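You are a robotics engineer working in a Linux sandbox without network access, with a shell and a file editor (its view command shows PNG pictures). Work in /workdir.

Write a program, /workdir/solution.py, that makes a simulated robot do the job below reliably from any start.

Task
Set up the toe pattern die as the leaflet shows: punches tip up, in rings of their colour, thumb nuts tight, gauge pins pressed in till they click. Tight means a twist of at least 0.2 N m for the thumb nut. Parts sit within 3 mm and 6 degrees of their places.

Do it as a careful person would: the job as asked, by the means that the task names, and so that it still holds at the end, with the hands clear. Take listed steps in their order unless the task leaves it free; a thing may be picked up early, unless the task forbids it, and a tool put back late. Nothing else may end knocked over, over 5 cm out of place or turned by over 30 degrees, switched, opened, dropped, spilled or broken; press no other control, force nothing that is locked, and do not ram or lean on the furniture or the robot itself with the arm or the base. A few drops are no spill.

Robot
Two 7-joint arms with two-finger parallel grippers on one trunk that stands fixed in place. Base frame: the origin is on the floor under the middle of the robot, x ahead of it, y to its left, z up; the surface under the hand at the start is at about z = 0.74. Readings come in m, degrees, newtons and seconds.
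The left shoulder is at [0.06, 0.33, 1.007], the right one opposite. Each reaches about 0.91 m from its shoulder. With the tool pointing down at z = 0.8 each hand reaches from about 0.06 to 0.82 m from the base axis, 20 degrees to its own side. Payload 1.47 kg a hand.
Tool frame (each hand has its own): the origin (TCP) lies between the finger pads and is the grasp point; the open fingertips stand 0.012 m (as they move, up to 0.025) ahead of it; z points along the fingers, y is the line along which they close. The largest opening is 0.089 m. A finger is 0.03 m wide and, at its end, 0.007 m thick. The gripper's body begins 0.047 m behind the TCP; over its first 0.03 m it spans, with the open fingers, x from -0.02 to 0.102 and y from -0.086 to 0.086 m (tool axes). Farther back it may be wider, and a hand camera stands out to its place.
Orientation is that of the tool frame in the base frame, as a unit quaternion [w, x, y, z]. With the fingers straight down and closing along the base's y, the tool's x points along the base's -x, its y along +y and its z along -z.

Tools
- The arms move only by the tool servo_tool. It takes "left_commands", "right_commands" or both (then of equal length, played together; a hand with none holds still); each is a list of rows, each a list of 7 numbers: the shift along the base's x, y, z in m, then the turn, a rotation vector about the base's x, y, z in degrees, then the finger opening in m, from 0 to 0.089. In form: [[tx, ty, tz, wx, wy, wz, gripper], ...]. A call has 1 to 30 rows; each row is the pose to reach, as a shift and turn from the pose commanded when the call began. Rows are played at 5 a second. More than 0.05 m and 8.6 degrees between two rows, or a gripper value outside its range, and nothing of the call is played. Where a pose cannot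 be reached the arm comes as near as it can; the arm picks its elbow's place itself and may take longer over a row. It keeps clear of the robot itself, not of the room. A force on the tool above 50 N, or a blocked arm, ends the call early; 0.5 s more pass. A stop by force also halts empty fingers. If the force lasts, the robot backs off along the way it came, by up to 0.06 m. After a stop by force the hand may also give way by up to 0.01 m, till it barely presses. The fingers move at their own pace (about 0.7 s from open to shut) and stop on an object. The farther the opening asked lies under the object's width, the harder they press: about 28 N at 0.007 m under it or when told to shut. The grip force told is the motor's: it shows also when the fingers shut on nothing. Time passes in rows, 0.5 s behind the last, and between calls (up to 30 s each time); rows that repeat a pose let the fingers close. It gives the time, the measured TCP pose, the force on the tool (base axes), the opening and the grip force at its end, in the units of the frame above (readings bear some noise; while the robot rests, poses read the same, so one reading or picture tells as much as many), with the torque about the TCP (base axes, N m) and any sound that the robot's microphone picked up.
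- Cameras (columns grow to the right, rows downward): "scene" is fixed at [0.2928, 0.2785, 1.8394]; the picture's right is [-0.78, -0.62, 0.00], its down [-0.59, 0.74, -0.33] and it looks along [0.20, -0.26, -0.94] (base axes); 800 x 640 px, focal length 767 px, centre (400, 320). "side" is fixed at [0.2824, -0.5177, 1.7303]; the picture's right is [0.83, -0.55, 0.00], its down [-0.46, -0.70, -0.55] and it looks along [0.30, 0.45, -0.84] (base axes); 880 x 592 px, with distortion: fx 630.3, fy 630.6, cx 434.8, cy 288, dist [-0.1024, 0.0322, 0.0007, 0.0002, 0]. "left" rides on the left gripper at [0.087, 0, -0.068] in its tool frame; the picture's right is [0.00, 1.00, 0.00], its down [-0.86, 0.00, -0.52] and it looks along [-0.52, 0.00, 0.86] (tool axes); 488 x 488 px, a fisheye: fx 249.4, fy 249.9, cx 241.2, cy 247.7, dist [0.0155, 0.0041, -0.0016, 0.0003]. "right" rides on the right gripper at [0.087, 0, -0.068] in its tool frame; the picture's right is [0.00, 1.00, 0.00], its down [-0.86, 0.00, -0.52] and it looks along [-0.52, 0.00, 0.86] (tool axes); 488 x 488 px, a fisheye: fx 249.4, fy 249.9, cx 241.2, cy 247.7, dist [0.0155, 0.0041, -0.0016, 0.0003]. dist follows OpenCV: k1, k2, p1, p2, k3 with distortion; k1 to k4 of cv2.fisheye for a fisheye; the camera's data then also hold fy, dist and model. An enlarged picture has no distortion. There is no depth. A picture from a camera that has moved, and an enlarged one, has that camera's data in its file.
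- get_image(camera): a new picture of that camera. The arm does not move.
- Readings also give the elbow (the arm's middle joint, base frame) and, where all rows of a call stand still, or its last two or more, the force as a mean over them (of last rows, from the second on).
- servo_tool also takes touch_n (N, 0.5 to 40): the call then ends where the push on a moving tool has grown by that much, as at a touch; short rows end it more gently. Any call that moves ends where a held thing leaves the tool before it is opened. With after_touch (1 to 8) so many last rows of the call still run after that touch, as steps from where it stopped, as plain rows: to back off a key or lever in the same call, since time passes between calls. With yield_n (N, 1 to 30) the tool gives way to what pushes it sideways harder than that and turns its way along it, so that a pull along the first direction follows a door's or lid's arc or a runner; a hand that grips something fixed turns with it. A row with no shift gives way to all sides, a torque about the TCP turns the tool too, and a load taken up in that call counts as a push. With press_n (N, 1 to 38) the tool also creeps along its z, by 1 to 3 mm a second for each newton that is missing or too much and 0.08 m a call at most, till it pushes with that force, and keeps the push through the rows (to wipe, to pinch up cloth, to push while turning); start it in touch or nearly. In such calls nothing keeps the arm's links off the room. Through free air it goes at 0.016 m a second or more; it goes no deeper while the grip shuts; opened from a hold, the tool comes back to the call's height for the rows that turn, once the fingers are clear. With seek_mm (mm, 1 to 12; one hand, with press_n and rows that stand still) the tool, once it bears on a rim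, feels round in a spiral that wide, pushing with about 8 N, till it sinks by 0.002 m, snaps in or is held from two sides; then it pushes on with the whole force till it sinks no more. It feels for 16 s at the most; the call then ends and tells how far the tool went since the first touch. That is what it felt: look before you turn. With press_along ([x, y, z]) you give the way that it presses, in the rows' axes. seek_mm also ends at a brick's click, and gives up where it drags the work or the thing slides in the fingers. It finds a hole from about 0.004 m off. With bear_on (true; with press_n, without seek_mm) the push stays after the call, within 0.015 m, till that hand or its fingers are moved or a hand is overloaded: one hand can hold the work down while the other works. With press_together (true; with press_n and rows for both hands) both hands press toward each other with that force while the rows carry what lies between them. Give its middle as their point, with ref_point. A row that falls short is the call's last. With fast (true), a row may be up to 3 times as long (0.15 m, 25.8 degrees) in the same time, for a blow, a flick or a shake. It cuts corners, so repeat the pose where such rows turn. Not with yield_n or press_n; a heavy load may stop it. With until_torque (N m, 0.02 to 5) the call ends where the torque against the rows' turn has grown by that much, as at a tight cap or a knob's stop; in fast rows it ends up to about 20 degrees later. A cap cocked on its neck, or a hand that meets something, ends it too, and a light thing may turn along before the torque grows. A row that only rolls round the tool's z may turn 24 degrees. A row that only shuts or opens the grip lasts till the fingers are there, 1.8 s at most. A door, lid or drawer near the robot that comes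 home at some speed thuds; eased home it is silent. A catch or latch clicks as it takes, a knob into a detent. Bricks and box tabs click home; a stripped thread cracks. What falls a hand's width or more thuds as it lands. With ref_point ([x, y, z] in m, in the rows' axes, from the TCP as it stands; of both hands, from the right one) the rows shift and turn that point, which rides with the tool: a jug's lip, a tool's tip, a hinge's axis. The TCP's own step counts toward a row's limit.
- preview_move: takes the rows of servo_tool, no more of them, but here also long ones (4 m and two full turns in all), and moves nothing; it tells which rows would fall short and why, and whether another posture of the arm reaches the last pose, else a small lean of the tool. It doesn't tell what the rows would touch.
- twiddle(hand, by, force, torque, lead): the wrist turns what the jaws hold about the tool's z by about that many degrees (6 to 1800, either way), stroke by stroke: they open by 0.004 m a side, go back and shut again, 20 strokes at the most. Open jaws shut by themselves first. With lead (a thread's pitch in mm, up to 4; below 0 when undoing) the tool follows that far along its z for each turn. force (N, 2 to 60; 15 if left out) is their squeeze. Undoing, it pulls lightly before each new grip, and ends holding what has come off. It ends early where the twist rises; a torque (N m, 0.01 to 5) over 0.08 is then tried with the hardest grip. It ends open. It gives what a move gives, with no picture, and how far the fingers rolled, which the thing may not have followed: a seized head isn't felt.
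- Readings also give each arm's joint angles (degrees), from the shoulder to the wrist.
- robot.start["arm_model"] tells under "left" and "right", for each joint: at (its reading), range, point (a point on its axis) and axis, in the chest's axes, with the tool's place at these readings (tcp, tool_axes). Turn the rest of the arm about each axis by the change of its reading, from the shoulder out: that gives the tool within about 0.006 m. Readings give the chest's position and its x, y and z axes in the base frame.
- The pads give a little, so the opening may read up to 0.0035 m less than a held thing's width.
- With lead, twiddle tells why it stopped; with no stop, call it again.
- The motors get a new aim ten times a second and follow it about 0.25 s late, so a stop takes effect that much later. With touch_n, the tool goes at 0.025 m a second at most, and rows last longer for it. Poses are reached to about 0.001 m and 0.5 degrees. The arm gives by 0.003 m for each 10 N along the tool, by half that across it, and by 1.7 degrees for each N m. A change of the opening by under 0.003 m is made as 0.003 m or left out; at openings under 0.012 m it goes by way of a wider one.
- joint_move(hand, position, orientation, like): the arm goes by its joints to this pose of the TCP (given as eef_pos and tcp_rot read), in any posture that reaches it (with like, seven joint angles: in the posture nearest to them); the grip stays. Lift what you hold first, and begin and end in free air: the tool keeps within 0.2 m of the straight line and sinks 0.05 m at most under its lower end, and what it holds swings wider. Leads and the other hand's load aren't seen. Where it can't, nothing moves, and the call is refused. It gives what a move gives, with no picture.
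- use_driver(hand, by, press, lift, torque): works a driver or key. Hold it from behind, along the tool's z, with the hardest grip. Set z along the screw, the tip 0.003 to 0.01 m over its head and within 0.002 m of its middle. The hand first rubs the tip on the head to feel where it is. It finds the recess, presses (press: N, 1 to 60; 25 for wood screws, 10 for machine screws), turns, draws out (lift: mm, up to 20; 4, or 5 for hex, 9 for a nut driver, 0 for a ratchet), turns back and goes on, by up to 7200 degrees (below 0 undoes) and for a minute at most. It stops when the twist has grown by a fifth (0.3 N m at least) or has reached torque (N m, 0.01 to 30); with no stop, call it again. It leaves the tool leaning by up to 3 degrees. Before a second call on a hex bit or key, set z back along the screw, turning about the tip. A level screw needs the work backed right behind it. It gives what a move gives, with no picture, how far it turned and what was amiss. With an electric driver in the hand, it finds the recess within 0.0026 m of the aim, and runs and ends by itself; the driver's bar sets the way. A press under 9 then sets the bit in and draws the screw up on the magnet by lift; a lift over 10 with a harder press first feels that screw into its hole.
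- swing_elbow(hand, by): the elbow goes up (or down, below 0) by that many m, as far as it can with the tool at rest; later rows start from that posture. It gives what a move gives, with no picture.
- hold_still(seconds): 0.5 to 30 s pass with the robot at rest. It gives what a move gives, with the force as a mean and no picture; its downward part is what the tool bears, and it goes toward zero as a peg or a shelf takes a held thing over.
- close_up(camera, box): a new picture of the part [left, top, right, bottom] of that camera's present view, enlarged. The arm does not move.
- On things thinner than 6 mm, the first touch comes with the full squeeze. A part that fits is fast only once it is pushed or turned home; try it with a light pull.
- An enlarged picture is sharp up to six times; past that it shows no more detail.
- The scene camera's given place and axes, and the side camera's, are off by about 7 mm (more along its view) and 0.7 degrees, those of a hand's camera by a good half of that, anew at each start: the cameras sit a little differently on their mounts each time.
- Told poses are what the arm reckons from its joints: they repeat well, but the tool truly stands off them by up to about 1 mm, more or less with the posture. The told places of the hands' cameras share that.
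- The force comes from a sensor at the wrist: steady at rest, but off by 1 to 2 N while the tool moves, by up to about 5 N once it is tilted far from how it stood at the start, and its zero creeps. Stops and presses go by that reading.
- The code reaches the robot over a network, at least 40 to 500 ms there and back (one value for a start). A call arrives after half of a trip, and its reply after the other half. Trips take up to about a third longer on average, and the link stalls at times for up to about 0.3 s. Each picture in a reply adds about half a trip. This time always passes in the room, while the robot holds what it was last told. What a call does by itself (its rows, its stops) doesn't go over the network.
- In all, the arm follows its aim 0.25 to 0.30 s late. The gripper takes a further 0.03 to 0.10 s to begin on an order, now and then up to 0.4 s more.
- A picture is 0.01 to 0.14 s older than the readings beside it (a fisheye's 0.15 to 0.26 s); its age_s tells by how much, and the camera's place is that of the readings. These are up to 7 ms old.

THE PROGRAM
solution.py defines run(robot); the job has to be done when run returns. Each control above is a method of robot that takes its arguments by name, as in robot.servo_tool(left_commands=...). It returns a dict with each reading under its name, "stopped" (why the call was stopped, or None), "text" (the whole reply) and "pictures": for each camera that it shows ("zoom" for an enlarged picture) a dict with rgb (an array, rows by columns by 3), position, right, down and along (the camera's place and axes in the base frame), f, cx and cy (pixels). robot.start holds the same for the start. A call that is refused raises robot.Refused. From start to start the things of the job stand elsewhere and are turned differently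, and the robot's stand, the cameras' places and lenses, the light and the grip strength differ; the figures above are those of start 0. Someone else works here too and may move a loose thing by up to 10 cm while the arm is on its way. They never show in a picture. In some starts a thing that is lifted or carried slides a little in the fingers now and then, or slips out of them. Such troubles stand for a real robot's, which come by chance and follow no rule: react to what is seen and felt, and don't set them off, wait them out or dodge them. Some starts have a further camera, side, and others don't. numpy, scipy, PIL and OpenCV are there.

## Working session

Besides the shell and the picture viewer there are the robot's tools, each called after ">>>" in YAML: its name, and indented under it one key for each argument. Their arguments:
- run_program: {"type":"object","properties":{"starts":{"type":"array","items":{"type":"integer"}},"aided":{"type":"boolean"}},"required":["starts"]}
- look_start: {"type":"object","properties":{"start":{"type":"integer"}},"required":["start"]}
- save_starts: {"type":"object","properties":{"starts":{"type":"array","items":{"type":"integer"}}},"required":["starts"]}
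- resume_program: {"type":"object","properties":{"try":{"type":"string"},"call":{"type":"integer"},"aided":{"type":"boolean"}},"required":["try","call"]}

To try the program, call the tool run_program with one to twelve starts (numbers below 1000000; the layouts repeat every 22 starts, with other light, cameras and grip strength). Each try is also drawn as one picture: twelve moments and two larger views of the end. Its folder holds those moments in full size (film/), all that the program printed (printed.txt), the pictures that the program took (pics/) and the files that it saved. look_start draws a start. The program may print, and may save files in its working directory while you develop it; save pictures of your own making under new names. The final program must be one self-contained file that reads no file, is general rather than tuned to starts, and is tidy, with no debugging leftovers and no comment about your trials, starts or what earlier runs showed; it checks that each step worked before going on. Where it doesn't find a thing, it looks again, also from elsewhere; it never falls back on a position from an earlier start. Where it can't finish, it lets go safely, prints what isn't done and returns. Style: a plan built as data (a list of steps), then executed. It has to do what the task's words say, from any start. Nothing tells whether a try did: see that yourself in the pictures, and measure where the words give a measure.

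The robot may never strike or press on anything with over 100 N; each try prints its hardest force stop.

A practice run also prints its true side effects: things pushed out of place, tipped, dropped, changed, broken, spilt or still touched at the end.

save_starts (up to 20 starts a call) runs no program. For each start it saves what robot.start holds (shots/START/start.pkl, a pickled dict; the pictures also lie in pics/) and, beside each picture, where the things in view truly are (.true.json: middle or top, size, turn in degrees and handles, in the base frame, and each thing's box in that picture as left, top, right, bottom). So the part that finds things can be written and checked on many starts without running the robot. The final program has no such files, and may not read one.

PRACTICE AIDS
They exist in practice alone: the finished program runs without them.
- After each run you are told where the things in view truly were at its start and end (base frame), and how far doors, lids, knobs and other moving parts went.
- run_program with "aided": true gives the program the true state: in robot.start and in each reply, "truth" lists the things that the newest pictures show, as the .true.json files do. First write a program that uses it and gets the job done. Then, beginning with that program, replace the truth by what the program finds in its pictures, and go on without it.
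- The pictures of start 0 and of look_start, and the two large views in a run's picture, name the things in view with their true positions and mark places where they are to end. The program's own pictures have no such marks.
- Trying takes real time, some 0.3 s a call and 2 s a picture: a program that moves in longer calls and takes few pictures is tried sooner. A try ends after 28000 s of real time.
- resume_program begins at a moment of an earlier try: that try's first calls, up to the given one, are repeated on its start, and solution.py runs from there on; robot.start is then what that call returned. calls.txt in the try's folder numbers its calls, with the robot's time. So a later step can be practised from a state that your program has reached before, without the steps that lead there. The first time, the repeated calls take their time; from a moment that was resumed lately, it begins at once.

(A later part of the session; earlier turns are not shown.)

```bash
cd /workdir; cat src/p2_vision.py
```

```text
# ---------------------------------------------------------------- the hand's shape

def finger_length(gap):
    """How far the fingertips stand ahead of the TCP."""
    return np.interp(gap, (0, 8, 20, 40, 56, 70, 89), (24.4, 25.1, 25.5, 24.2, 22.2, 18.8, 12.4))


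def open_gap(width):
    return width + (16 if width > 10 else 12)


def release_gap(width):
    return width + (8 if width > 10 else 5)


def hand_boxes(gap):
    """The gripper as boxes (low corner, high corner) in the tool frame; the last three are its camera and wrist."""
    tip, inner = finger_length(gap), gap / 2
    finger = [((-12, inner, tip - 3), (12, inner + 7, tip)),
              ((-15, inner, tip - 38), (15, inner + 7, tip - 3)),
              ((-6, inner + 7, tip - 38), (6, inner + 11, tip - 9)),
              ((-16, inner, tip - 52), (16, inner + 18, tip - 38)),
              ((-19, inner / 2, -77), (19, min(inner + 42, 86), tip - 52))]
    mirrored = [((a[0], -b[1], a[2]), (b[0], -a[1], b[2])) for a, b in finger]
    rest = [((-21, -55, -77), (21, 55, -47)), ((-39, -55, -160), (39, 55, -77)),
            ((70, -17, -88), (104, 17, -50)), ((30, -10, -150), (100, 10, -88)),
            ((-48, -48, -300), (48, 48, -160))]
    return np.array(finger + mirrored + rest, float)


def box_points(low, high, spacing):
    """Points spread over a box's faces."""
    axes = [np.linspace(a, b, 2 + int((b - a) / spacing)) for a, b in zip(low, high)]
    grid = np.stack(np.meshgrid(*axes), -1).reshape(-1, 3)
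    return grid[((grid == low) | (grid == high)).any(1)]


# ---------------------------------------------------------------- pictures

class View:
    """A picture with its camera. Screens are boxes (pose, low, high) that hide what lies behind them."""

    def __init__(self, picture, correction=np.eye(4), screens=()):
        self.picture, self.screens = picture, list(screens)
        self.rgb = picture["rgb"].astype(np.float32)
        u, _, v = np.linalg.svd(np.column_stack([picture[axis] for axis in ("right", "down", "along")]))
        self.told = rigid(u @ v, 1000 * np.asarray(picture["position"]))
        self.pose = self.told @ correction
        self.size = np.array(self.rgb.shape[1::-1])

    def pixels(self, local):
        """Array coordinates of points given in the camera's frame."""
        lens = self.picture
        x, y, z = np.moveaxis(local, -1, 0)
        if lens.get("model") == "fisheye":
            r = np.hypot(x, y) + 1e-9
            angle = np.arctan2(r, z)
            scale = angle * np.polyval([*lens["dist"][::-1], 1], angle ** 2) / r
            u, v = x * scale, y * scale
        else:
            u, v = x / np.maximum(z, 1), y / np.maximum(z, 1)
            if "dist" in lens:
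                k1, k2, p1, p2, k3 = lens["dist"]
                r2 = np.minimum(u * u + v * v, 1.5)
                scale = np.polyval([k3, k2, k1, 1], r2)
                u, v = (u * scale + 2 * p1 * u * v + p2 * (r2 + 2 * u * u),
                        v * scale + 2 * p2 * u * v + p1 * (r2 + 2 * v * v))
        return np.stack([u * lens["f"] + lens["cx"], v * lens.get("fy", lens["f"]) + lens["cy"]], -1) - 0.5

    def project(self, points):
        return self.pixels(apply(inverse(self.pose), points))

    def pixel_size(self, point):
        return np.linalg.norm(point - self.pose[:3, 3]) / self.picture["f"]

    def sees(self, points):
        pixels = self.project(points)
        seen = ((pixels > 3) & (pixels < self.size - 4)).all(-1)
        if self.picture.get("model") == "fisheye":
            seen &= np.linalg.norm(pixels - self.size / 2, axis=-1) < self.size.min() / 2
        for pose, low, high in self.screens:
            eye = apply(inverse(pose), self.pose[:3, 3])
            way = apply(inverse(pose), points) - eye + 1e-9
            a, b = (low - eye) / way, (high - eye) / way
            enter, leave = np.minimum(a, b).max(-1), np.maximum(a, b).min(-1)
            seen &= ~((enter < leave) & (enter > 0) & (enter < 0.995))
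        return seen

    def colours(self, points):
        return sample(self.rgb, self.project(points))

    def trace(self, points, tangents):
        """Where a curve lies in the picture, and its normals there."""
        pixels = self.project(points)
        along = self.project(points + 0.05 * tangents) - pixels
        along /= np.linalg.norm(along, axis=1, keepdims=True) + 1e-12
        return pixels, along[:, ::-1] * (-1, 1)

    def edges(self, pixels, normals, reach):
        """The offset of the strongest edge within reach along each normal; NaN where there is none."""
        steps = np.arange(-reach - 2.5, reach + 2.75, 0.5)
        across = pixels[:, None] + steps[:, None] * normals[:, None]
        sideways = (normals[:, ::-1] * (-1, 1))[:, None]
        profile = sum(sample(self.rgb, across + k * sideways) for k in (-1, 0, 1)) / 3
        slope = np.linalg.norm(cv2.filter2D(profile, -1, np.array([[-1, -3, -4, 0, 4, 3, 1]]) / 13), axis=-1)
        row, peak = np.arange(len(pixels)), slope[:, 5:-5].argmax(1) + 5
        a, b, c = (slope[row, peak + k] for k in (-1, 0, 1))
        offset = steps[peak] + 0.25 * (a - c) / np.minimum(a - 2 * b + c, -1e-6)
        return np.where((b >= a) & (b >= c) & (b > 2.5), offset, np.nan)

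    @cached_property
    def grain(self):
        """The picture's structure tensor, which tells for any direction how clearly an edge runs in it."""
        smooth = cv2.GaussianBlur(np.sqrt(self.rgb + 8), None, 0.8)
        du, dv = (cv2.Sobel(smooth, -1, *axis) / 8 for axis in ((1, 0), (0, 1)))
        tensor = np.dstack([(a * b).sum(-1) for a, b in ((du, du), (du, dv), (dv, dv))])
        return cv2.GaussianBlur(tensor / (tensor[..., :1] + tensor[..., 2:] + 0.01), None, 1.0)


def sample(image, pixels):
    flat = np.asarray(pixels, np.float32).reshape(-1, 2)
    grid = np.pad(flat, ((0, -len(flat) % 1024), (0, 0))).reshape(-1, 1024, 2)
    values = cv2.remap(image, grid, None, cv2.INTER_LINEAR, borderMode=cv2.BORDER_REPLICATE)
    return values.reshape(-1, *image.shape[2:])[:len(flat)].reshape(*pixels.shape[:-1], *image.shape[2:])


def shown_outline(view, shape, pose):
    """The part of a shape's outline that the view shows, in the shape's own frame."""
    points, tangents = shape.outline(apply(inverse(pose), view.pose[:3, 3]))
    seen = view.sees(apply(pose, points))
    return points[seen], tangents[seen]


def alignment(grain, pixels, normals):
    """For each pixel, from 1 where an edge runs square to its normal to -1 where one runs along it."""
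    u, v = normals.T
    return (sample(grain, pixels) * np.column_stack([u * u - v * v, 4 * u * v, v * v - u * u])).sum(-1)


def alignments(view, pose, points, tangents):
    """The pixels and alignments of those points of a curve, given in the frame of the pose, that are in sight."""
    seen = view.sees(apply(pose, points))
    if seen.sum() < 12:
        return None, np.zeros(1)
    pixels, normals = view.trace(apply(pose, points[seen]), tangents[seen] @ pose[:3, :3].T)
    return pixels, alignment(view.grain, pixels, normals)


def clarity(view, pose, points, tangents):
    """How clearly edges run along the two less clear quarters of a curve. Grain and lettering give about 0."""
    pixels, scores = alignments(view, pose, points, tangents)
    if pixels is None:
        return 0.0
    offsets = pixels - pixels.mean(0)
    quarters = (offsets @ np.linalg.svd(offsets, full_matrices=False)[2].T > 0) @ (1, 2)
    return np.mean(sorted(scores[quarters == k].mean() for k in set(quarters))[:2]) * min(len(pixels) / 50, 1)


def likeness(view, shape, pose):
    """How much the picture looks like the shape at that pose. A lying rod is also known by streaks that end with it."""
    eye = apply(inverse(pose), view.pose[:3, 3])
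    outline = clarity(view, pose, *shape.outline(eye))
    if not shape.slender or stance_of(pose) != LYING:
        return outline
    points, tangents = shape.streaks(eye)
    short = points[:, 2] < 11
    beyond = [alignments(view, pose, points[short] + (0, 0, z), tangents[short])[1].mean() for z in (-15, shape.height + 3)]
    return (outline + clarity(view, pose, points, tangents)) / 2 - max(0, *beyond) / 4


def pivot(shape, pose):
    """A level frame in the middle of a shape's top."""
    return at(*apply(pose, (0, 0, shape.high[2])), yaw_of(pose))


def nudged(shape, pose, step):
    """The pose of a shape moved by a step (as in motion) in the frame of its pivot."""
    return pivot(shape, pose) @ motion(step) @ inverse(pivot(shape, pose)) @ pose


def snap(views, shape, pose, spans):
    """Of a grid of steps within spans, the one that best lays the outline on edges, and its spacing in pixels."""
    top, pixel = pivot(shape, pose), views[0].pixel_size(pose[:3, 3])
    lever = np.radians(np.linalg.norm(shape.high))
    extent = np.array(spans, float) * (1, 1, 1, lever, lever, lever)
    spacing = 1.5 * pixel
    while np.prod(2 * np.ceil(extent / spacing) + 1) > 5000:
        spacing *= 1.15
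    grid = np.array(list(product(*(np.linspace(-span, span, 2 * int(n) + 1)
                                   for span, n in zip(spans, np.ceil(extent / spacing))))))
    turns = Rotation.from_rotvec(grid[:, 3:], degrees=True).as_matrix().transpose(0, 2, 1)
    score, blur = -1e-9 * abs(grid).sum(1), max(1.0, 0.5 * spacing / pixel)
    for view in views:
        points, tangents = (a[::1 + len(a) // 200] for a in shown_outline(view, shape, pose))
        if len(points) >= 12:
            pixels = view.project(apply(top, apply(inverse(top) @ pose, points) @ turns + grid[:, None, :3]))
            _, normals = view.trace(apply(pose, points), tangents @ pose[:3, :3].T)
            smooth = cv2.GaussianBlur(np.sqrt(view.rgb + 8), None, blur)
            slope = np.linalg.norm(sample(smooth, pixels + blur * normals) - sample(smooth, pixels - blur * normals), axis=-1)
            score += (slope / (slope + 0.8)).mean(1)
    return grid[score.argmax()], spacing / pixel


def misses(view, shape, guess, step, reach):
    """How far the view's edges lie off the outline at guess moved by step, and how the outline moves with the step."""
    pose = nudged(shape, guess, step)
    points, tangents = shown_outline(view, shape, pose)
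    if len(points) < 12:
        return np.zeros((0, 7))
    pixels, normals = view.trace(apply(pose, points), tangents @ pose[:3, :3].T)
    slopes = [((view.project(apply(nudged(shape, guess, step + 0.01 * unit), points)) - pixels) * normals).sum(1) / 0.01
              for unit in np.eye(6)]
    return np.column_stack([np.nan_to_num(view.edges(pixels, normals, reach), nan=1e3), *slopes])


Fit = namedtuple("Fit", "pose support shown")


def fit(views, shape, guess, doubts, *searches):
    """The pose near guess that lays the shape's outline on the edges in the views.

    Doubts are the likely errors of guess, and each search the spans within which the shape is first sought,
    both as steps. Support is the share of the outline in sight that lies on an edge, shown the count of its points.
    """
    step, spacing = np.zeros(6), 2.0
    for spans in searches:
        change, spacing = snap(views, shape, nudged(shape, guess, step), spans)
        step = step + change
    stiffness = (np.array(doubts, float) + 1e-3) ** -2
    pixel = views[0].pixel_size(guess[:3, 3])
    for reach in (max(3.0, 1.5 * spacing), max(2.0, 0.7 * spacing), 2.0, 1.5):
        rows = np.vstack([misses(view, shape, guess, step, reach) for view in views])
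        if not len(rows):
            return Fit(guess, 0.0, 0)
        miss, slopes, change = rows[:, 0], rows[:, 1:], np.zeros(6)
        noise = len(rows) * (0.04 ** 2 + (0.012 / pixel) ** 2)
        for _ in range(10):
            weight = 1 / (1 + ((miss - slopes @ change) / max(0.35, reach / 5)) ** 2) / noise
            change = np.linalg.solve(slopes.T * weight @ slopes + np.diag(stiffness),
                                     slopes.T * weight @ miss - stiffness * step)
        step = step + change
    return Fit(nudged(shape, guess, step), (abs(miss - slopes @ change) < 0.6 + 0.08 / pixel).mean(), len(rows))


def calibration(views, shape, guess):
    """How a hand's camera sits off its told place, and the pose of a slab on the bench that its views show.

    Also gives how many of the views bear them out.
    """
    corners = [(x, y, shape.height) for x in (-60, 60) for y in (-115, 0, 115)]
    likely = np.array([5, 5, 9, 0.6, 0.6, 0.6, 20, 20, 0.05, 0.1, 0.1, 1])

    def offsets(steps):
        points = apply(guess @ motion(steps[6:]), corners)
        return np.concatenate([(view.pixels(apply(inverse(view.told @ motion(steps[:6])), points)) - seen).ravel()
                               * 2 * support ** 6 for view, seen, support in sightings] + [steps / likely])

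    steps = np.zeros(12)
    for span in (18, 6):
        sightings = []
        for view in views:
            view.pose = view.told @ motion(steps[:6])
            found = fit([view], shape, guess @ motion(steps[6:]), (10, 10, 5, 1, 1, 2),
                        (span, span, 0, 0, 0, 2), (span / 2, span / 2, span, 0, 0, 0))
            sightings.append((view, view.project(apply(found.pose, corners)), found.support))
        steps = least_squares(offsets, steps).x
    return motion(steps[:6]), guess @ motion(steps[6:]), sum(support > 0.8 for _, _, support in sightings)


# ---------------------------------------------------------------- finding things on the bench

CELL = 2.0
BENCH = np.stack(np.meshgrid(np.arange(170, 1050, CELL), np.arange(-750, 700, CELL), indexing="ij"), -1)


def cell_of(points):
    """The rows and columns of the bench's cells under the points."""
    cells = np.clip(np.round((points[..., :2] - BENCH[0, 0]) / CELL), 0, np.array(BENCH.shape[:2]) - 1).astype(int)
    return cells[..., 0], cells[..., 1]


def ramp(value, low, high):
    return np.clip((value - low) / (high - low), 0, 1)


def hues(rgb):
    """How much each colour, given relative to the bench's grey, looks like each material."""
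    r, g, b = np.moveaxis(rgb, -1, 0)
    total = r + g + b + 0.15
    warm, red, yellow = (r - b) / total, (r - g) / total, (np.minimum(r, g) - b) / total
    plain = 1 - ramp(rgb.max(-1) - rgb.min(-1), 0.15, 0.3)
    return {"blue": ramp(-warm, 0.08, 0.16) * ramp(total, 0.9, 1.3),
            "red": ramp(red, 0.2, 0.3) * (1 - ramp(yellow, 0.08, 0.14)),
            "wood": ramp(warm, 0.06, 0.12) * (1 - ramp(red, 0.2, 0.3)) * (1 - ramp(yellow, 0.16, 0.22)),
            "yellow": ramp(yellow, 0.13, 0.2) * ramp(red, -0.05, 0.0),
            "green": ramp(-red, 0.1, 0.2) * ramp(g - b, 0.0, 0.1),
            "dark": (1 - ramp(total, 1.6, 2.4)) * plain,
            "light": ramp(total, 1.5, 4.5) * plain}


class TopView:
    """Whole pictures laid together onto the level plane at height z."""

    def __init__(self, views, z):
        points = np.dstack([BENCH, np.full(BENCH.shape[:2], z)])
        layers, weights = [], []
        for view in views:
            seen = view.sees(points[::2, ::2]).repeat(2, 0).repeat(2, 1)[:len(points), :points.shape[1]]
            rgb = view.colours(points)
            middle = seen & (BENCH[..., 0] < 750) & (abs(BENCH[..., 1]) < 500)
            layers.append(hues(rgb / (np.median(rgb[middle], axis=0) + 1) if middle.any() else rgb))
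            weights.append(seen * (500 / np.linalg.norm(points - view.pose[:3, 3], axis=-1)) ** 6)
        total = sum(weights)
        self.hue = {name: sum(layer[name] * weight for layer, weight in zip(layers, weights)) / (total + 1e-9)
                    for name in layers[0]}
        self.hue["light"][total == 0] = 0.5

    def slabs(self, shape, hue, z, allowed):
        """The likeliest poses for a slab of that hue whose middle lies in the allowed cells."""
        half = int((np.hypot(shape.width, shape.length) / 2 + 12) / CELL)
        cells = np.dstack([*np.mgrid[-half:half + 1, -half:half + 1] * CELL, np.zeros((2 * half + 1,) * 2)])
        yaws, scores = range(-90, 90, 5), []
        for yaw in yaws:
            local = apply(at(yaw=-yaw), cells)
            out = (abs(local[..., :2]) - shape.high[:2]).max(-1)
            holes = np.zeros(out.shape, bool)
            for x, y, radius in shape.circles:
                holes |= np.hypot(local[..., 0] - x, local[..., 1] - y) < min(radius, 5.5)
            face, around = (out < 0) & ~holes, (out > 2) & (out < 12)
            kernel = face / face.sum() - around / around.sum()
            if hue == "light":
                kernel = 0.5 * kernel + 2 * (face / face.sum() - holes / holes.sum())
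            scores.append(cv2.filter2D(self.hue[hue].astype(np.float32), -1, kernel.astype(np.float32)))
        score, turn = np.max(scores, 0) * allowed, np.argmax(scores, 0)
        poses = []
        while len(poses) < 3 and score.max() > 0.25:
            cell = np.unravel_index(score.argmax(), score.shape)
            poses.append(at(*BENCH[cell], z, yaws[turn[cell]]))
            score[np.linalg.norm(BENCH - BENCH[cell], axis=-1) < 30] = 0
        return poses

    def spots(self, hue, allowed):
        """The middles (x, y) of the small patches of that hue, the largest first."""
        mask = cv2.morphologyEx((self.hue[hue] > 0.4).astype(np.uint8), cv2.MORPH_CLOSE, np.ones((3, 3)))
        _, _, stats, middles = cv2.connectedComponentsWithStats(mask)
        found = [(area, BENCH[int(row + 0.5), int(column + 0.5)])
                 for (_, _, width, height, area), (column, row) in zip(stats[1:], middles[1:])
                 if area * CELL ** 2 > 60 and max(width, height) * CELL < 75 and allowed[int(row), int(column)]]
        return [place for _, place in sorted(found, key=lambda item: -item[0])]
```

```bash
cd /workdir; cat src/p4_bench.py src/p4_search.py
```

```text
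# ---------------------------------------------------------------- what is on the bench

BERTH = 6


class Thing:
    """A thing on the bench. Doubt is how far its pose may be off; step is the one for which it was set in place."""

    def __init__(self, kind, pose, doubt=0.0, astray=False):
        self.kind, self.pose, self.doubt, self.astray = kind, pose, doubt, astray
        self.step, self.fast, self.misses = None, False, 0

    @property
    def shape(self):
        return SHAPES[self.kind]

    @property
    def centre(self):
        return apply(self.pose, (0, 0, self.shape.height / 2))


@lru_cache(maxsize=None)
def hand_points(gap):
    """Points on the gripper, and the berth that each is given."""
    points = np.vstack([box_points(low, high, 3 if high[2] > -5 else 12) for low, high in hand_boxes(gap)])
    return points, BERTH * ramp(-points[:, 2], 0, 50)


@lru_cache(maxsize=None)
def surface_points(kind):
    shape = SHAPES[kind]
    if isinstance(shape, Slab):
        return box_points(shape.low, shape.high, 1.4)
    return np.vstack([circle(0, 0, z, radius, 64)[0] for start, end in zip(shape.corners, shape.corners[1:])
                      for z, radius in np.linspace(start, end, 2 + int(np.linalg.norm(end - start)))])


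@lru_cache(maxsize=None)
def edge_points(kind):
    """The points of a thing that may show as edges."""
    shape, points = SHAPES[kind], surface_points(kind)
    return points[((points == shape.low) | (points == shape.high)).sum(1) > 1] if isinstance(shape, Slab) else points


def levelled(pose, z):
    return at(*pose[:2, 3], z, yaw_of(pose))


class Bench:
    """The things as they were last seen, and the looks that find them. The bench's bounds count from the die."""

    LEFT_WALL, RIGHT_END, BACK_WALL = 595, -600, 355

    def __init__(self, things=()):
        self.things, self.holes = list(things), set()
        self.tried, self.mirages = [], []

    def all(self, *kinds):
        return [thing for thing in self.things if thing.kind in kinds]

    def one(self, kind):
        return next(iter(self.all(kind)), None)

    def loose(self, *kinds):
        return [thing for thing in self.all(*kinds) if not thing.step]

    def lacks(self, *kinds):
        return any(len(self.all(kind)) < max(1, sum(step.kind == kind for step in PLAN)) for kind in kinds)

    def forget(self, things):
        self.things = [thing for thing in self.things if thing not in things]

    def dismiss(self, thing):
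        """Forgets a part that was not there, and doubts later sightings of it at that place."""
        self.forget([thing])
        self.mirages.append(thing.centre)

    def middle(self):
        """The die's place (x, y); till it is found, the rightmost place that it may have."""
        return self.one("die").pose[:2, 3] if self.one("die") else np.array([640, -120])

    def handy(self):
        """A place that both hands reach with ease."""
        return at(500, self.middle()[1])

    def lies_on(self, thing, kind):
        under = self.one(kind)
        return bool(under) and (abs(apply(inverse(under.pose), thing.pose[:3, 3])[:2]) < under.shape.high[:2]).all()

    def in_block(self, thing):
        return thing.kind in STANDING_IN_BLOCK and self.lies_on(thing, "block") and thing.pose[2, 3] < TABLE + 10

    # ---- room

    def relief(self):
        """The height of the bench, with all on it but the leaflet, in each cell."""
        heights = np.full(BENCH.shape[:2], TABLE, np.float32)
        for thing in self.things:
            if thing.kind != "leaflet":
                points = apply(thing.pose, surface_points(thing.kind))
                np.maximum.at(heights, cell_of(points), points[:, 2])
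        return heights

    def room(self, points, berth, skip, plenty):
        """The least room round the points, as far as it lies between none and plenty."""
        least, (x, y, z) = plenty, points.T.copy()
        for thing in self.things:
            if least > 0 and thing not in skip:
                low, high = thing.shape.low, thing.shape.high
                middle = apply(thing.pose, (low + high) / 2)
                half = abs(thing.pose[:3, :3]) @ (high - low) / 2 + least + BERTH + thing.doubt
                near = (z < middle[2] + half[2]) & (abs(x - middle[0]) < half[0]) & (abs(y - middle[1]) < half[1])
                if near.any():
                    distances = thing.shape.distance(apply(inverse(thing.pose), points[near])) - berth[near]
                    least = min(least, distances.min() - thing.doubt)
        return least

    def clearance(self, tool, gap, skip=(), plenty=3):
        """The least room round the gripper, as far as it lies between none and plenty."""
        points, berth = hand_points(round(gap))
        points = apply(tool, points)
        walls = self.middle() + (self.BACK_WALL, self.LEFT_WALL) - (points[:, 0].max(), points[:, 1].max())
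        return self.room(points, berth, skip, min(plenty, *walls, (points[:, 2] - TABLE - berth).min()))

    # ---- looking

    def screened(self, view, thing):
        """The view, told of the other things that may hide this one."""
        others = [(other.pose, other.shape.low, other.shape.high) for other in self.things
                  if other is not thing and other.kind not in ("leaflet", "lug")]
        return View(view.picture, inverse(view.told) @ view.pose, view.screens + others)

    def hushed(self, view, thing=None):
        """The screened view, with the edges of the other things taken out of its grain."""
        view = self.screened(view, thing)
        points = np.vstack([apply(other.pose, edge_points(other.kind)) for other in self.things
                            if other is not thing and other.kind != "leaflet"])
        free = np.ones(view.rgb.shape[:2], np.uint8)
        free[tuple(np.round(view.project(points[view.sees(points)])).astype(int).T[::-1])] = 0
        view.grain[cv2.distanceTransform(free, cv2.DIST_L2, 3) < view.picture["f"] / (view.pose[2, 3] - TABLE)] = 0
        return view

    def close_view(self, arm, thing, margin):
        return self.screened(arm.zoom(thing.shape, thing.pose, margin), thing)

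    def measure(self, arm, thing, doubts, *searches):
        return fit([self.close_view(arm, thing, 6 + max(searches[0][:3]))], thing.shape, thing.pose, doubts, *searches)

    def free_cells(self, *kinds):
        """The cells of the top view that lie on the bench, in front of the leaflet and off things of these kinds."""
        x, y = np.moveaxis(BENCH - self.middle(), -1, 0)
        free = (y < self.LEFT_WALL) & (y > self.RIGHT_END) & (x < self.BACK_WALL)
        for thing in self.all("leaflet", *kinds):
            local = apply(inverse(thing.pose), np.dstack([BENCH, np.full(x.shape, TABLE)]))[..., :2]
            free &= ~((local > thing.shape.low[:2]) & (local < thing.shape.high[:2])).all(-1)
        return free

    def find_slab(self, kind, hue, heights, views, allowed):
        """Adds the likeliest slab of that kind and hue, lying at one of the heights."""
        shape, fits = SHAPES[kind], []
        for z in heights:
            for guess in TopView(views, z + shape.height).slabs(shape, hue, z, allowed):
                found = fit([nearest_view(views, guess)], shape, guess, (10, 10, 1, 0.3, 0.3, 5), (10, 10, 0, 0, 0, 5))
                fits.append((found.support, levelled(found.pose, z)))
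        support, pose = max(fits, key=lambda pair: pair[0], default=(0, None))
        if support > 0.35:
            self.things.append(Thing(kind, pose, 2))

    def find_leaflet(self, views):
        fits = [fit([view], SHAPES["leaflet"], self.one("die").pose @ at(145), (30, 30, 1, 0.5, 1, 6),
                    (55, 70, 0, 0, 0, 12)) for view in views]
        best = max(fits, key=lambda found: found.support * found.shown)
        if best.support > 0.5:
            self.forget(self.all("leaflet"))
            self.things.append(Thing("leaflet", levelled(best.pose, TABLE), 6))

    def find_plates(self, views):
        for kind, hue in PLATES.items():
            if not self.one(kind):
                self.find_slab(kind, hue, (TABLE + 20, TABLE), views, self.free_cells("die", "block"))
        if self.one("backing plate") and not self.one("rack"):
            rack = levelled(self.one("backing plate").pose, TABLE)
            self.things += [Thing("rack", rack), Thing("rail", rack @ at(0, 67)), Thing("rail", rack @ at(0, -67))]

    def find_rings(self, arms, views):
        """Finds the springs and nuts from where the hands are."""
        allowed, spots = self.free_cells("block", "punch holder", *LYING_LOOSE), []
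        for view in views:
            spots += [spot for spot in TopView([view], TABLE + 12).spots("yellow", allowed)
                      if all(np.linalg.norm(spot - other) > 15 for other in spots)]
        for spot in spots:
            guess = at(*spot, TABLE)
            arm = arms[views.index(nearest_view(views, guess))]
            view = self.screened(arm.zoom(SHAPES["thumb nut"], guess, 14), None)
            fits = {kind: fit([view], SHAPES[kind], guess, (10, 10, 0.5, 0.3, 0.3, 0), (14, 14, 0, 0, 0, 0))
                    for kind in LYING_LOOSE}
            kind = max(fits, key=lambda kind: fits[kind].support)
            if fits[kind].support > 0.5 and all(apart(other.pose, fits[kind].pose) > 15
                                                for other in self.all(*LYING_LOOSE)):
                self.things.append(Thing(kind, levelled(fits[kind].pose, TABLE), 1.5))

    def follow_block(self, arm):
        """Measures the block anew and moves what stands in it along. Gives the picture."""
        block = self.one("block")
        view = arm.zoom(Slab(120, 200, 65), block.pose, 8)
        found = fit([view], block.shape, block.pose, (5, 5, 0.5, 0.2, 0.2, 3), (8, 8, 0, 0, 0, 3))
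        if found.support < 0.5:
            raise Setback("the block is not where it was")
        change = levelled(found.pose, found.pose[2, 3]) @ inverse(block.pose)
        for thing in [thing for thing in self.things if self.lies_on(thing, "block")]:
            thing.pose, thing.doubt = change @ thing.pose, 0.5
        return view

    def stock_block(self, arm):
        """Tells what stands in each hole of the block, from where the hand is."""
        view, block = self.follow_block(arm), self.one("block")
        wood = np.median(view.colours(apply(block.pose, [(x + 12, y + 14, 18) for x, y in SLOTS])), axis=0)
        sightings = []
        for foot in self.vacant([block.pose @ at(*slot, SLOT_FLOOR) for slot in SLOTS], STANDING_IN_BLOCK):
            body = np.median(view.colours(apply(foot, line((0, 0, 22), (0, 0, 32), 9)[0])), axis=0) / wood
            size = "medium" if body.max() < 0.3 else "large" if body[2] < 0.45 * body[0] else "small"
            punch, pin = Thing(size + " punch", foot, 0.5), Thing("gauge pin", foot, 0.5)
            close = [self.close_view(arm, pin, 8)]
            upright = fit(close, punch.shape, foot, (1, 1, 0.3, 1, 1, 0), (1.5, 1.5, 0, 0, 0, 0))
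            # A pin is top-heavy and may lean in its hole.
            leaning = fit(close, pin.shape, foot, (5, 5, 0.3, 5, 5, 0), (9, 9, 0, 0, 0, 0), (1.5, 1.5, 0, 8, 8, 0))
            if tilt_of(leaning.pose) > 3:
                pin.pose, pin.doubt = leaning.pose, 2
            sightings.append(max((upright.support, punch), (leaning.support * (apart(leaning.pose, foot) < 3), pin),
                                 key=lambda pair: pair[0]))
        for support, thing in sorted(sightings, key=lambda pair: -pair[0]):
            if support > 0.5 and self.lacks(thing.kind):
                self.things.append(thing)

    def beat(self, place):
        """Places (x, y) from which to search the whole bench: those near the given one first, and again at the end."""
        grid = place + 1.8 * SEARCH * np.array(list(product(range(-9, 10), repeat=2)))
        x, y = (grid - self.middle()).T
        grid = grid[(grid[:, 0] > 200) & (x < 220) & (y < self.LEFT_WALL + 20) & (y > self.RIGHT_END - 20)]
        places = sorted(grid, key=lambda other: np.linalg.norm(other - place))
        return places + [other + 20 for other in places[:9]]

    def vacant(self, poses, kinds):
        return [pose for pose in poses if all(apart(pose, at(*other.centre)) > 8 for other in self.all(*kinds))]

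    def sockets(self, kind):
        """The poses in free holes or on studs into which a part of that kind may have fallen."""
        die, block, handling = self.one("die").pose @ STUD_LINE, self.one("block"), HANDLING[kind]
        heights = np.arange(handling.seat, (handling.mouth if handling.push else handling.rest) + 1, 2)
        places = PATTERN if kind in RINGS else [step.place for step in PLAN if step.kind == kind]
        poses = [die @ at(*place, z) for place, z in product(places, heights)]
        if kind not in STANDING_IN_BLOCK:
            return self.vacant(poses, [kind])
        return self.vacant(poses + [block.pose @ at(*slot, SLOT_FLOOR) for slot in SLOTS if block], STANDING_IN_BLOCK)

    def sightings(self, kind, views, guesses):
        """What the views make of guesses at where a lost part is, the likeliest first, as (score, thing)."""
        shape, sockets, relief, rated = SHAPES[kind], self.sockets(kind), self.relief(), []
        alike = [other for other in self.all(*HANDLING) if type(other.shape) is type(shape)]
        for guess in guesses:
            score, pose = likeliest(views, shape, [guess, settled(shape, views, guess)])
            ground = relief[cell_of(apply(pose, shape.bearings))].max()
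            if kind in PLATES and tilt_of(pose) < 2.5 and abs(pose[2, 3] - ground) < 3:
                pose = levelled(pose, ground)
            thing = Thing(kind, pose, 1, astray=True)
            if all(other.shape.distance(apply(inverse(other.pose), thing.centre)) > 0 for other in alike):
                socketed = any(apart(pose, socket) < 3 for socket in sockets) and tilt_of(pose) < 3
                doubted = sum(np.linalg.norm(thing.centre - mirage) < 5 for mirage in self.mirages)
                rated.append((score * (1.5 if socketed else 1) - 0.08 * doubted, thing))
        return sorted(rated, key=lambda pair: -pair[0])

    def leads(self, kind, views, place, bar):
        """The few likeliest sightings of a lost part round a place (x, y) that score over the bar."""
        relief = cv2.dilate(self.relief(), np.ones((5, 5) if kind in PLATES else (1, 1)))
        guesses = [pose for way in ways_to_rest(kind) for pose in likely_poses(SHAPES[kind], way, views, place, relief)]
        guesses += [pose for pose in self.sockets(kind) if apart(pose, at(*place)) < SEARCH]
        leads = []
        for score, thing in self.sightings(kind, views, guesses):
            if score > bar and all(np.linalg.norm(thing.centre - lead.centre) > 6 for lead in leads):
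                leads.append(thing)
        return leads[:4]


def nearest_view(views, pose):
    return min(views, key=lambda view: apart(view.pose, pose) - 300 * view.sees(pose[None, :3, 3])[0])



# ---------------------------------------------------------------- finding a part that fell

SEARCH = 76

# A way to rest: a stance at any of some yaws, the tilts that uneven ground may add, and how finely it is sought.
Way = namedtuple("Way", "stance yaws tilts spacing")


def ways_to_rest(kind):
    def both_ways(*angles):
        return (0, *angles, *np.negative(angles))

    if kind in PLATES:
        return [Way(UPRIGHT, range(0, 180, 3), list(product(both_ways(3, 6, 9, 12, 16, 22), both_ways(8, 16, 24))), 4)]
    upright, slants = Way(UPRIGHT, [0], [(0, 0)], 1), range(0, 360, 24)
    if kind in STANDING_IN_BLOCK:
        return [upright, Way(LEANING, slants, [(0, 0)], 2),
                Way(LYING, range(0, 360, 10), list(product([0], both_ways(4, 10, 17, 25, 33))), 2)]
    ways = [upright] + [Way(stance, slants, [(0, 0)], 2) for stance in (28, 56, LYING)]
    return ways + [way._replace(stance=FLIPPED - way.stance) for way in ways[:3] if kind == "thumb nut"]


def resting_poses(shape, yaw, way, places, relief):
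    """For each place (x, y), the pose with the shape's middle there and as low as the relief lets it sink."""
    turns = np.array([at(yaw=yaw) @ motion((0, 0, 0, *tilt, 0)) @ tipped(way.stance) @ at(z=-shape.height / 2) for tilt in way.tilts])
    bearings = np.array([apply(turn, shape.bearings[:1 if way.stance == LEANING else None]) for turn in turns], np.float32)
    ground = relief[cell_of(places[:, None] + bearings[0, :, :2])]
    heights = np.array([(ground - points[:, 2]).max(1) for points in bearings])
    lowest = (heights.T + 0.02 * abs(np.array(way.tilts)).sum(1)).argmin(1)
    poses = turns[lowest]
    poses[:, :3, 3] += np.column_stack([places, heights[lowest, np.arange(len(places))]])
    return poses


def edge_scores(view, grain, shape, poses):
    """How well the outline at each of some poses, which are much alike, lies along edges."""
    middle = poses[len(poses) // 2]
    eye = apply(inverse(middle), view.pose[:3, 3])
    curves = [shape.outline(eye), shape.streaks(eye)] if shape.slender and stance_of(middle) == LYING else [shape.outline(eye)]
    points, tangents = (a[::1 + len(a) // 70] for a in joined(curves))
    _, normals = view.trace(apply(middle, points), tangents @ middle[:3, :3].T)
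    local = (inverse(view.pose) @ poses).astype(np.float32)
    pixels = view.pixels(points.astype(np.float32) @ local[:, :3, :3].transpose(0, 2, 1) + local[:, None, :3, 3])
    return alignment(grain, pixels, normals).mean(1)


def likely_poses(shape, way, views, place, relief):
    """The poses near the place in which the shape may best rest in that way, going by the edges in the views."""
    offsets = np.stack(np.mgrid[-SEARCH:SEARCH + 1:way.spacing, -SEARCH:SEARCH + 1:way.spacing], -1)
    blurs = [0.25 * way.spacing / view.pixel_size(np.r_[place, TABLE]) for view in views]
    grains = [np.pad(cv2.GaussianBlur(view.grain, None, blur)[1:-1, 1:-1], ((1, 1), (1, 1), (0, 0)))
              for view, blur in zip(views, blurs)]
    rated = []
    for yaw in way.yaws:
        poses = resting_poses(shape, yaw, way, place + offsets.reshape(-1, 2), relief).reshape(*offsets.shape[:2], 4, 4)
        patch, score = 17 if len(way.yaws) == 1 else 39, 0
        for view, grain in zip(views, grains):
            scores = np.zeros(offsets.shape[:2], np.float32)
            for row, column in product(range(0, len(scores), patch), repeat=2):
                part = np.s_[row:row + patch, column:column + patch]
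                scores[part].flat = edge_scores(view, grain, shape, poses[part].reshape(-1, 4, 4))
            score = score + scores + 2 * cv2.dilate(scores, np.ones((3, 3)))
        peaks = score == cv2.dilate(score, np.ones((9, 9)))
        rated += [(score[peaks][k], poses[peaks][k]) for k in np.argsort(-score[peaks])[:6]]
    return [pose for _, pose in sorted(rated, key=lambda pair: -pair[0])[:14 if way.stance == LYING or len(way.tilts) > 1 else 6]]


def settled(shape, views, guess):
    """A guessed pose made to fit the views. A part that rests level keeps its height."""
    if isinstance(shape, Slab):
        return fit(views, shape, guess, (3, 3, 4, 4, 5, 5), (4, 4, 0, 0, 0, 2), (0, 0, 4, 3, 8, 0)).pose
    slanted, turns = abs(tilt_of(guess) - stance_of(guess)) > 2, 10 < tilt_of(guess) < 170
    searches = [(2.5, 4, 0, 0, 0, 12) if shape.slender and stance_of(guess) == LYING else (2, 2, 0, 0, 0, 6 * turns)]
    searches += [(2, 0, 2, 0, 14, 12)] * bool(slanted and not shape.slender)
    return fit(views, shape, guess, (3, 3, 0.1 + 4 * slanted, 0, 0.2 + 5 * slanted, 5 * turns), *searches).pose


def likeliest(views, shape, poses):
    """The likeness and the pose of that one of the poses which the views, as far as they see it, bear out best."""
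    def rating(pose):
        shares = [view.sees(apply(pose, line((0, 0, 0), (0, 0, shape.height), 9)[0])).mean() for view in views]
        return np.dot(shares, [likeness(view, shape, pose) for view in views]) / max(sum(shares), 0.65 * len(views))

    return max(((rating(pose), pose) for pose in poses), key=lambda pair: pair[0])


def end_for_end(shape, pose):
    return pose @ motion((0, 0, shape.height, 180, 0, 0))
```

```bash
cd /workdir; cat src/p5_planner.py
```

```text
# ---------------------------------------------------------------- choosing how to hold and set a part

# A goal is a place for a part: its resting poses there, all as good as each other; how high over them the part may
# be let go and where it starts to go in; the thing that the place is measured from; the step that it completes.
Goal = namedtuple("Goal", "poses drop mouth guide step", defaults=[0, None, None])
Grip = namedtuple("Grip", "style cost gap tool")
Grasp = namedtuple("Grasp", "cost arm thing grip opening")
Setting = namedtuple("Setting", "cost pose drop")
Handover = namedtuple("Handover", "offer taker grip")
LOOK_HEIGHT, HOVER = 45, 22
MAKESHIFT = 20  # Grips of this cost or more only serve to shift a part to where it can be taken better.
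LEANS = (0, 2, 4, *range(7, 56, 4), -2, -4, *range(-7, -36, -4))


def headings(kind):
    return (-90, 90) if kind in PLATES else range(0, 360, 15)


def turned_round(kind, pose):
    """The poses in which a part looks as it does in this one."""
    return np.array([pose @ at(yaw=heading - headings(kind)[0]) for heading in headings(kind)])


def lowest_edge(lean):
    """Where the TCP stands from the place with which shut, leaning fingers push."""
    return at(min(3 * lean, 11), 0, -finger_length(0))


def grips_from_above(kind, bite):
    """Ways (cost, gap, tool pose) to hold a part that stands at the origin."""
    shape = SHAPES[kind]
    depths = {bite: 0} if bite < shape.height - 1.2 else {bite: 0, shape.height - 1.2: bite - shape.height + 1.2}
    depths.update({bite - 5: 15} if kind in STANDING_IN_BLOCK else {})
    for lean, depth, offset in product(LEANS, depths, (0,) if kind in PLATES else (0, -5, 5)):
        tips = tool_pose((0, 0, shape.height - depth), 0, lean)
        yield (abs(offset) / 5 + depths[depth], shape.width,
               tips @ at(np.clip(lean / 4, -11, 11) + offset, 0, -finger_length(shape.width)))
    # A plate may also be held off its middle, or across two opposite edges by a hand that leans sideways.
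    for lean, offset, roll in product((0, -12, 12, 24, 36), range(-75, 76, 25), (0, -9, 9, -18, 18)) if kind in PLATES else ():
        sine, cosine = abs(np.sin(np.radians(roll))), np.cos(np.radians(roll))
        gap, depth = shape.width * cosine + shape.height * sine, min(shape.height - 1.2, 6) + shape.width * sine / 2
        yield (MAKESHIFT + abs(offset) / 4 + abs(roll) / 3, gap,
               tool_pose((offset, 0, shape.height - depth), 0, lean, roll) @ at(lean / 4, 0, -finger_length(gap)))


def grips_lying(shape):
    """Ways (cost, gap, tool pose) to hold a round part whose axis lies along x: by its side, or by its two ends."""
    def tool(x, offset, radius, heading, lean, gap):
        depth = min(radius - 2.3, 9) - 12 * abs(np.sin(np.radians(lean)))
        return at(x, 0, -depth, heading) @ tool_pose((offset, 0, 0), 0, lean) @ at(z=-finger_length(gap))

    leans = (0, 10, 20, 30, 40)
    for low, high, radius in shape.drums:
        side = np.outer(np.arange(low, high, 0.25), (1, 0, 0))
        for heading, lean, x in product((0, 180), leans + (() if shape.slender else (-30, -25, -20)), np.arange(low - 10, high + 10, 2)):
            pose = tool(x, 0, radius, heading, lean, 2 * radius)
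            along, _, ahead = apply(inverse(pose), side).T
            held = side[(abs(along) < 12) & (ahead < finger_length(2 * radius)), 0]
            if len(held) >= (12 if lean and shape.slender else 20) and not any(abs(z - x) < 19 and other > radius for z, other in shape.corners):
                yield 60 / np.ptp(held) + abs(held.mean() - (low + high) / 2) / 4, 2 * radius, pose
    skews, radius = (0, -10, 10, -20, 20) if shape.slender else (0,), min(radius for _, _, radius in shape.drums)
    stands = [(offset, 0) for offset in (0, -5, 5, -9, 9, -17, 17)] + [(min(lean / 3, 9), lean) for lean in leans[1:]]
    for heading, skew, (offset, lean) in product((-90, 90), skews, stands):
        yield (MAKESHIFT + abs(offset) / 2 + abs(skew) / 3 + lean / 4, shape.height,
               tool(shape.height / 2, offset, radius, heading + skew, lean, shape.height))


def grips_to_hand_over(kind, lean):
    """The grips on a rod: one across its foot, and one on its top that leans so much."""
    shape = SHAPES[kind]
    foot = tipped(-LYING) @ tool_pose((shape.height - 38 - 12 * (kind not in RINGS), 0, -1.7), 180) @ at(z=-finger_length(SHANK))
    top = tool_pose((0, 0, shape.height - HANDLING[kind].bite), 180, lean) @ at(lean / 4, 0, -finger_length(shape.width))
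    return Grip(None, 0, SHANK, foot), Grip(None, 0, shape.width, top)


@lru_cache(maxsize=None)
def grips(kind, stance):
    """The ways to hold a part in that stance, as tool poses in its own frame. Those of one style set it down alike."""
    shape, bite = SHAPES[kind], HANDLING[kind].bite
    if stance == LYING and kind not in PLATES:
        styles, frames = grips_lying(shape), [tipped(-LYING)]
    elif stance == FLIPPED:
        styles, frames = grips_from_above(kind, bite + 2), turned_round(kind, at(z=shape.height) @ tipped(FLIPPED))
    else:
        styles, frames = grips_from_above(kind, bite), [at(yaw=heading) for heading in headings(kind)]
    return [Grip((stance, style, kind in PLATES and side), cost, gap, frame @ tool)
            for style, (cost, gap, tool) in enumerate(styles) for side, frame in enumerate(frames)]


class Planner:
    """Chooses grasps and places on the bench as it is at the moment."""

    def __init__(self, bench, arms):
        self.bench, self.arms, self.openings = bench, arms, {}

    def without(self, *things):
        return Planner(Bench(other for other in self.bench.things if other not in things), self.arms)

    def strain(self, arm, tools, lift):
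        """How awkward each tool pose is for the arm, there and lifted; infinite where it is out of the arm's range.

        Poses like those already tried in this step count as awkward, so that a new attempt goes another way.
        """
        spare = np.minimum(arm.spare_reach(tools), arm.spare_reach(tools, lift))
        winding, tilt, roll = arm.winding(tools), 180 - tilt_of(tools), abs(tools[:, 2, 1])
        able = ((spare > 0) & (tilt < 73) & (winding < np.minimum(160, 300 - 3.2 * tilt)) & (arm.wrist_bend(tools) > 5)
                & (tools[:, 2, 0] > -0.77) & (roll < 0.45)
                & (arm.outward * (tools[:, 1, 3] - self.bench.middle()[1]) > -190))
        repeats = sum((abs(tools - tried) < (0.3, 0.3, 0.3, 12)).all((1, 2)) for tried in self.bench.tried)
        return np.where(able, tilt / 4 + winding / 40 + 15 * roll + np.maximum(12 - spare, 0) / 2 + 3 * repeats, np.inf)

    def setting(self, arm, thing, hold, gap, goal, budget=np.inf):
        """The best way to set a part, held so, on the goal; None where the hand has no room or reach."""
        tools = goal.poses @ inverse(hold)
        costs, best = self.strain(arm, tools, goal.mouth + HOVER), None
        if thing.kind in PLATES:
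            costs += abs(wrapped(yaw_of(goal.poses) - yaw_of(thing.pose))) / 30
        if goal.step:
            costs[tilt_of(tools) < 180 - 36] = np.inf
        for k in np.argsort(costs):
            for drop in np.linspace(0, goal.drop, 1 + int(np.ceil(goal.drop / 3))):
                if costs[k] + drop / 2 >= budget:
                    break
                room = self.bench.clearance(raised(tools[k], drop), release_gap(gap), [thing])
                room = self.bench.clearance(raised(tools[k], drop), gap, [thing], room)
                cost = costs[k] + drop / 2 + 3 * max(0, 2.5 - room)
                if room > 0.8 and cost < budget:
                    best, budget = Setting(cost, goal.poses[k], drop), cost
        return best

    def opening(self, thing, grip):
        """How far to open the fingers on the way to a grip, and what the lack of room costs: infinite where there is none."""
        tool = thing.pose @ grip.tool
        shut = self.bench.clearance(tool, grip.gap, [thing])
        for opening, cost in ((open_gap(grip.gap), 0), (release_gap(grip.gap), 12)):
            room = self.bench.clearance(tool, opening, [thing], shut)
            room = self.bench.clearance(raised(tool, 25), opening, [thing], room)
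            if room > 0.5 + thing.misses:
                return opening, cost + 3 * max(0, 2.5 - room)
        return None, np.inf

    def grasp(self, things, goal=None):
        """The best grasp on one of the things that also lets it be set on the goal; None where there is none."""
        ways = []
        for thing, arm in product(things, self.arms):
            stances = {stance_of(thing.pose), stance_of(tipped(max(tilt_of(thing.pose) - 20, 0)))}
            choice = [grip for stance in stances for grip in grips(thing.kind, stance)
                      if grip.cost < MAKESHIFT or not (goal and goal.step)]
            costs = self.strain(arm, thing.pose @ np.array([grip.tool for grip in choice]), LOOK_HEIGHT)
            costs += apart(thing.pose, at(*arm.shoulder)) / 200
            ways += [(cost + grip.cost, arm, thing, grip) for cost, grip in zip(costs, choice) if cost < np.inf]
        best, budget, settings = None, np.inf, {}
        for cost, arm, thing, grip in sorted(ways, key=lambda way: way[0]):
            if cost + settings.get((arm, grip.style), 0) >= budget:
                continue
            if (thing, id(grip)) not in self.openings:
                self.openings[thing, id(grip)] = self.opening(thing, grip)
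            opening, tightness = self.openings[thing, id(grip)]
            if goal and opening and (arm, grip.style) not in settings:
                setting = self.setting(arm, thing, inverse(grip.tool), grip.gap, goal, budget - cost)
                settings[arm, grip.style] = setting.cost if setting else np.inf
            cost += tightness + settings.get((arm, grip.style), 0)
            if cost < budget:
                best, budget = Grasp(cost, arm, thing, grip, opening), cost
        return best

    def roomiest(self, thing, poses, under=()):
        """Of the poses, a few that lie apart, within easy reach and with the most room round the thing."""
        points, chosen = box_points(thing.shape.low, thing.shape.high, 10), []
        rooms = [self.bench.room(apply(pose, points), np.zeros(len(points)), [thing, *under], 40) for pose in poses]
        for room, pose in sorted(zip(rooms, poses), key=lambda pair: apart(pair[1], self.bench.handy()) / 20 - pair[0]):
            if room > 12 and len(chosen) < 4 and all(apart(pose, other) > 55 for other in chosen):
                chosen.append(pose)
        return chosen

    def bare_spots(self, thing):
        return self.roomiest(thing, [at(x, self.bench.middle()[1] + y, TABLE)
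                                     for x, y in product(range(410, 640, 30), range(-150, 151, 30))])

    def stands(self, thing, shun=at()):
        """Goals away from shun at which the thing can stand for a while: in the block or on the rack, else on the bench."""
        block, rack, goals = self.bench.one("block"), self.bench.one("rack"), []
        if block and thing.kind in STANDING_IN_BLOCK:
            holes = [block.pose @ at(*slot, SLOT_FLOOR) for slot in self.bench.holes if apart(block.pose @ at(*slot), shun) > 55]
            goals = [Goal(turned_round(thing.kind, pose), 6, 13, block) for pose in self.roomiest(thing, holes, [block])]
        on_rails = [rack.pose @ at(z=20)] if rack and thing.kind in PLATES else []
        poses = self.roomiest(thing, on_rails, self.bench.all("rack", "rail")) + self.bare_spots(thing)
        return goals + [Goal(turned_round(thing.kind, pose), 3) for pose in poses if apart(pose, shun) > 55]

    def beds(self, thing):
        """Goals at which a round thing can lie on its side on the bare bench."""
        if thing.kind in PLATES:
            return []
        lying = at(z=thing.shape.radius) @ tipped(LYING) @ at(z=-thing.shape.height / 2)
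        return [Goal(turned_round(thing.kind, spot @ at(yaw=yaw) @ lying), 3)
                for spot, yaw in product(self.bare_spots(thing), (0, 90, -90, 180))]

    def handover(self, thing, goal):
        """A grasp on the foot of a lying rod, and a handover in the air after which the other hand can set it on the goal."""
        foot, _ = grips_to_hand_over(thing.kind, 0)
        (opening, _), ways = self.opening(thing, foot), []
        spots = [raised(spot, height) for spot, height in product(self.bare_spots(thing), (35, 65))] if opening else []
        for (giver, taker), lean in product((self.arms, self.arms[::-1]), (0, 7, 14, 21, 28)):
            _, top = grips_to_hand_over(thing.kind, lean)
            setting = spots and self.setting(taker, thing, inverse(top.tool), top.gap, goal)
            for spot in spots if setting else ():
                pose = spot @ at(yaw=90 * taker.outward) @ tipped(50 - lean / 3)
                cost = (self.strain(giver, np.array([thing.pose, pose]) @ foot.tool, LOOK_HEIGHT).sum() + setting.cost
                        + self.strain(taker, pose[None] @ top.tool, LOOK_HEIGHT)[0] + (spot[2, 3] - TABLE) / 10)
                if cost < np.inf and all(self.bench.clearance(pose @ grip.tool, 30, [thing]) > 2 for grip in (foot, top)):
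                    ways.append((Grasp(cost, giver, thing, foot, opening), Handover(pose @ foot.tool, taker, top)))
        return min(ways, key=lambda way: way[0].cost, default=None)

    def righting(self, thing, goal):
        """A grasp and a place or handover by which the thing comes upright, within reach of a hand that can set it on the goal."""
        if thing.shape.slender and stance_of(thing.pose) == LYING:
            return self.handover(thing, goal)
        later = self.without(thing)
        for stand in self.stands(thing):
            grasp = self.grasp([thing], stand)
            if grasp and later.grasp([Thing(thing.kind, stand.poses[0])], goal):
                return grasp, stand
        return None

    def detour(self, thing, goal):
        """A move that brings the thing nearer to the goal: it is righted, or laid where it can be."""
        move, later = self.righting(thing, goal), self.without(thing)
        for bed in self.beds(thing) if not move and stance_of(thing.pose) != UPRIGHT else ():
            grasp = self.grasp([thing], bed)
            if grasp and later.righting(Thing(thing.kind, bed.poses[0]), goal):
                return grasp, bed
        return move

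    def clearing(self, thing):
        """A grasp and a stand that take a neighbour out of the fingers' way to the thing."""
        covered, centre = any(plate.step for plate in self.bench.all("stripper plate")), at(*thing.centre)
        near = [other for other in self.bench.all(*STANDING_IN_BLOCK, *LYING_LOOSE)
                if other is not thing and not (covered and other.step) and apart(other.pose, centre) < 55]
        near.sort(key=lambda other: apart(other.pose, centre))
        groups = [[other] for other in near] + [near[:count] for count in range(2, len(near) + 1)]
        for group in (group for group in groups if self.without(*group).grasp([thing])):
            for other in group:
                for stand in self.stands(other, shun=centre):
                    grasp = self.grasp([other], stand)
                    if grasp:
                        return grasp, stand
        return None

    def pushes(self, thing):
        """Ways (cost, path of the fingertips) to push a round part toward more room."""
        points = apply(thing.pose, surface_points(thing.kind)[::7])
        for bearing in range(0, 360, 10):
            ahead, aside = at(yaw=bearing)[:3, :2].T
            rear = points[points @ ahead < (points @ ahead).min() + 1].mean(0) - (0, 0, 1.5)
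            near, far = (self.bench.room(points + way * ahead + (0, 0, 3), np.zeros(len(points)), [thing], 15) for way in (6, 20))
            for offset in (0, -5, 5) if near > 0 else ():
                yield abs(offset) - far, [rear + way * ahead + offset * aside for way in (-20, -10, 0, 10)]

    def drags(self, plate):
        """Ways (cost, path of the fingertips) to press on a plate and draw it to where it can be gripped."""
        points, later = apply(plate.pose, surface_points(plate.kind)[::23]), self.without(plate)
        for bearing in range(0, 360, 30):
            for way in (20, 40, 65):
                shift = apply(at(yaw=bearing), (way, 0, 0))
                if later.bench.room(points + shift + (0, 0, 3), np.zeros(len(points)), (), 1) <= 0:
                    break
                moved = Thing(plate.kind, shifted(plate.pose, shift))
                grasp = later.grasp([moved])
                cost = (grasp.cost if grasp else 70) + way / 8 + apart(moved.pose, self.bench.handy()) / 10
                for offset in (0, -40, 40):
                    top = apply(plate.pose, (0, offset, plate.shape.height))
                    yield cost + abs(offset) / 4, [top + (0, 0, 9), top, top + shift / 2, top + shift]

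    def shove(self, thing):
        """An arm and the tool poses along which its shut fingers best shift the thing; None where they can't."""
        ways = []
        for cost, path in self.drags(thing) if thing.kind in PLATES else self.pushes(thing):
            bearing = np.degrees(np.arctan2(*(path[-1] - path[0])[1::-1]))
            for arm, turn, lean in product(self.arms, (0, 90, 180, 270), (0, 15, 30)):
                tools = np.array([tool_pose(point, bearing + turn, lean) @ lowest_edge(lean) for point in path])
                ways.append((cost + self.strain(arm, tools, LOOK_HEIGHT).mean(), arm, tools))
        for cost, arm, tools in sorted(ways, key=lambda way: way[0]):
            if cost < np.inf and self.bench.clearance(tools[0], 0) > 1 and all(self.bench.clearance(tool, 0, [thing]) > 0.3 for tool in tools):
                return arm, tools
        return None

    def move(self, things, goal):
        """A grasp and where it takes its part: to the goal if it can, else on the way there. None where there is none."""
        grasp = self.grasp(things, goal)
        if grasp:
            return grasp, goal
        moves = (self.detour(thing, goal) or thing.astray and self.clearing(thing) for thing in things)
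        return next(filter(None, moves), None)


def best_approach(arms, thing, depth, gap):
    """An arm and the most upright tool pose that brings the fingertips to that depth under the middle of a part's top."""
    point = thing.pose[:3, 3] + (0, 0, thing.shape.height - depth)
    for lean in range(45):
        tips = at(z=-finger_length(gap)) if gap else lowest_edge(lean)
        tools = {arm: tool_pose(point, arm.bearing(thing.pose), lean) @ tips for arm in arms}
        arm = max(arms, key=lambda arm: arm.spare_reach(tools[arm]))
        if arm.spare_reach(tools[arm], 8) > (4 if gap else 10):
            return arm, tools[arm]
    raise Setback(f"the {thing.kind} is out of reach")
```

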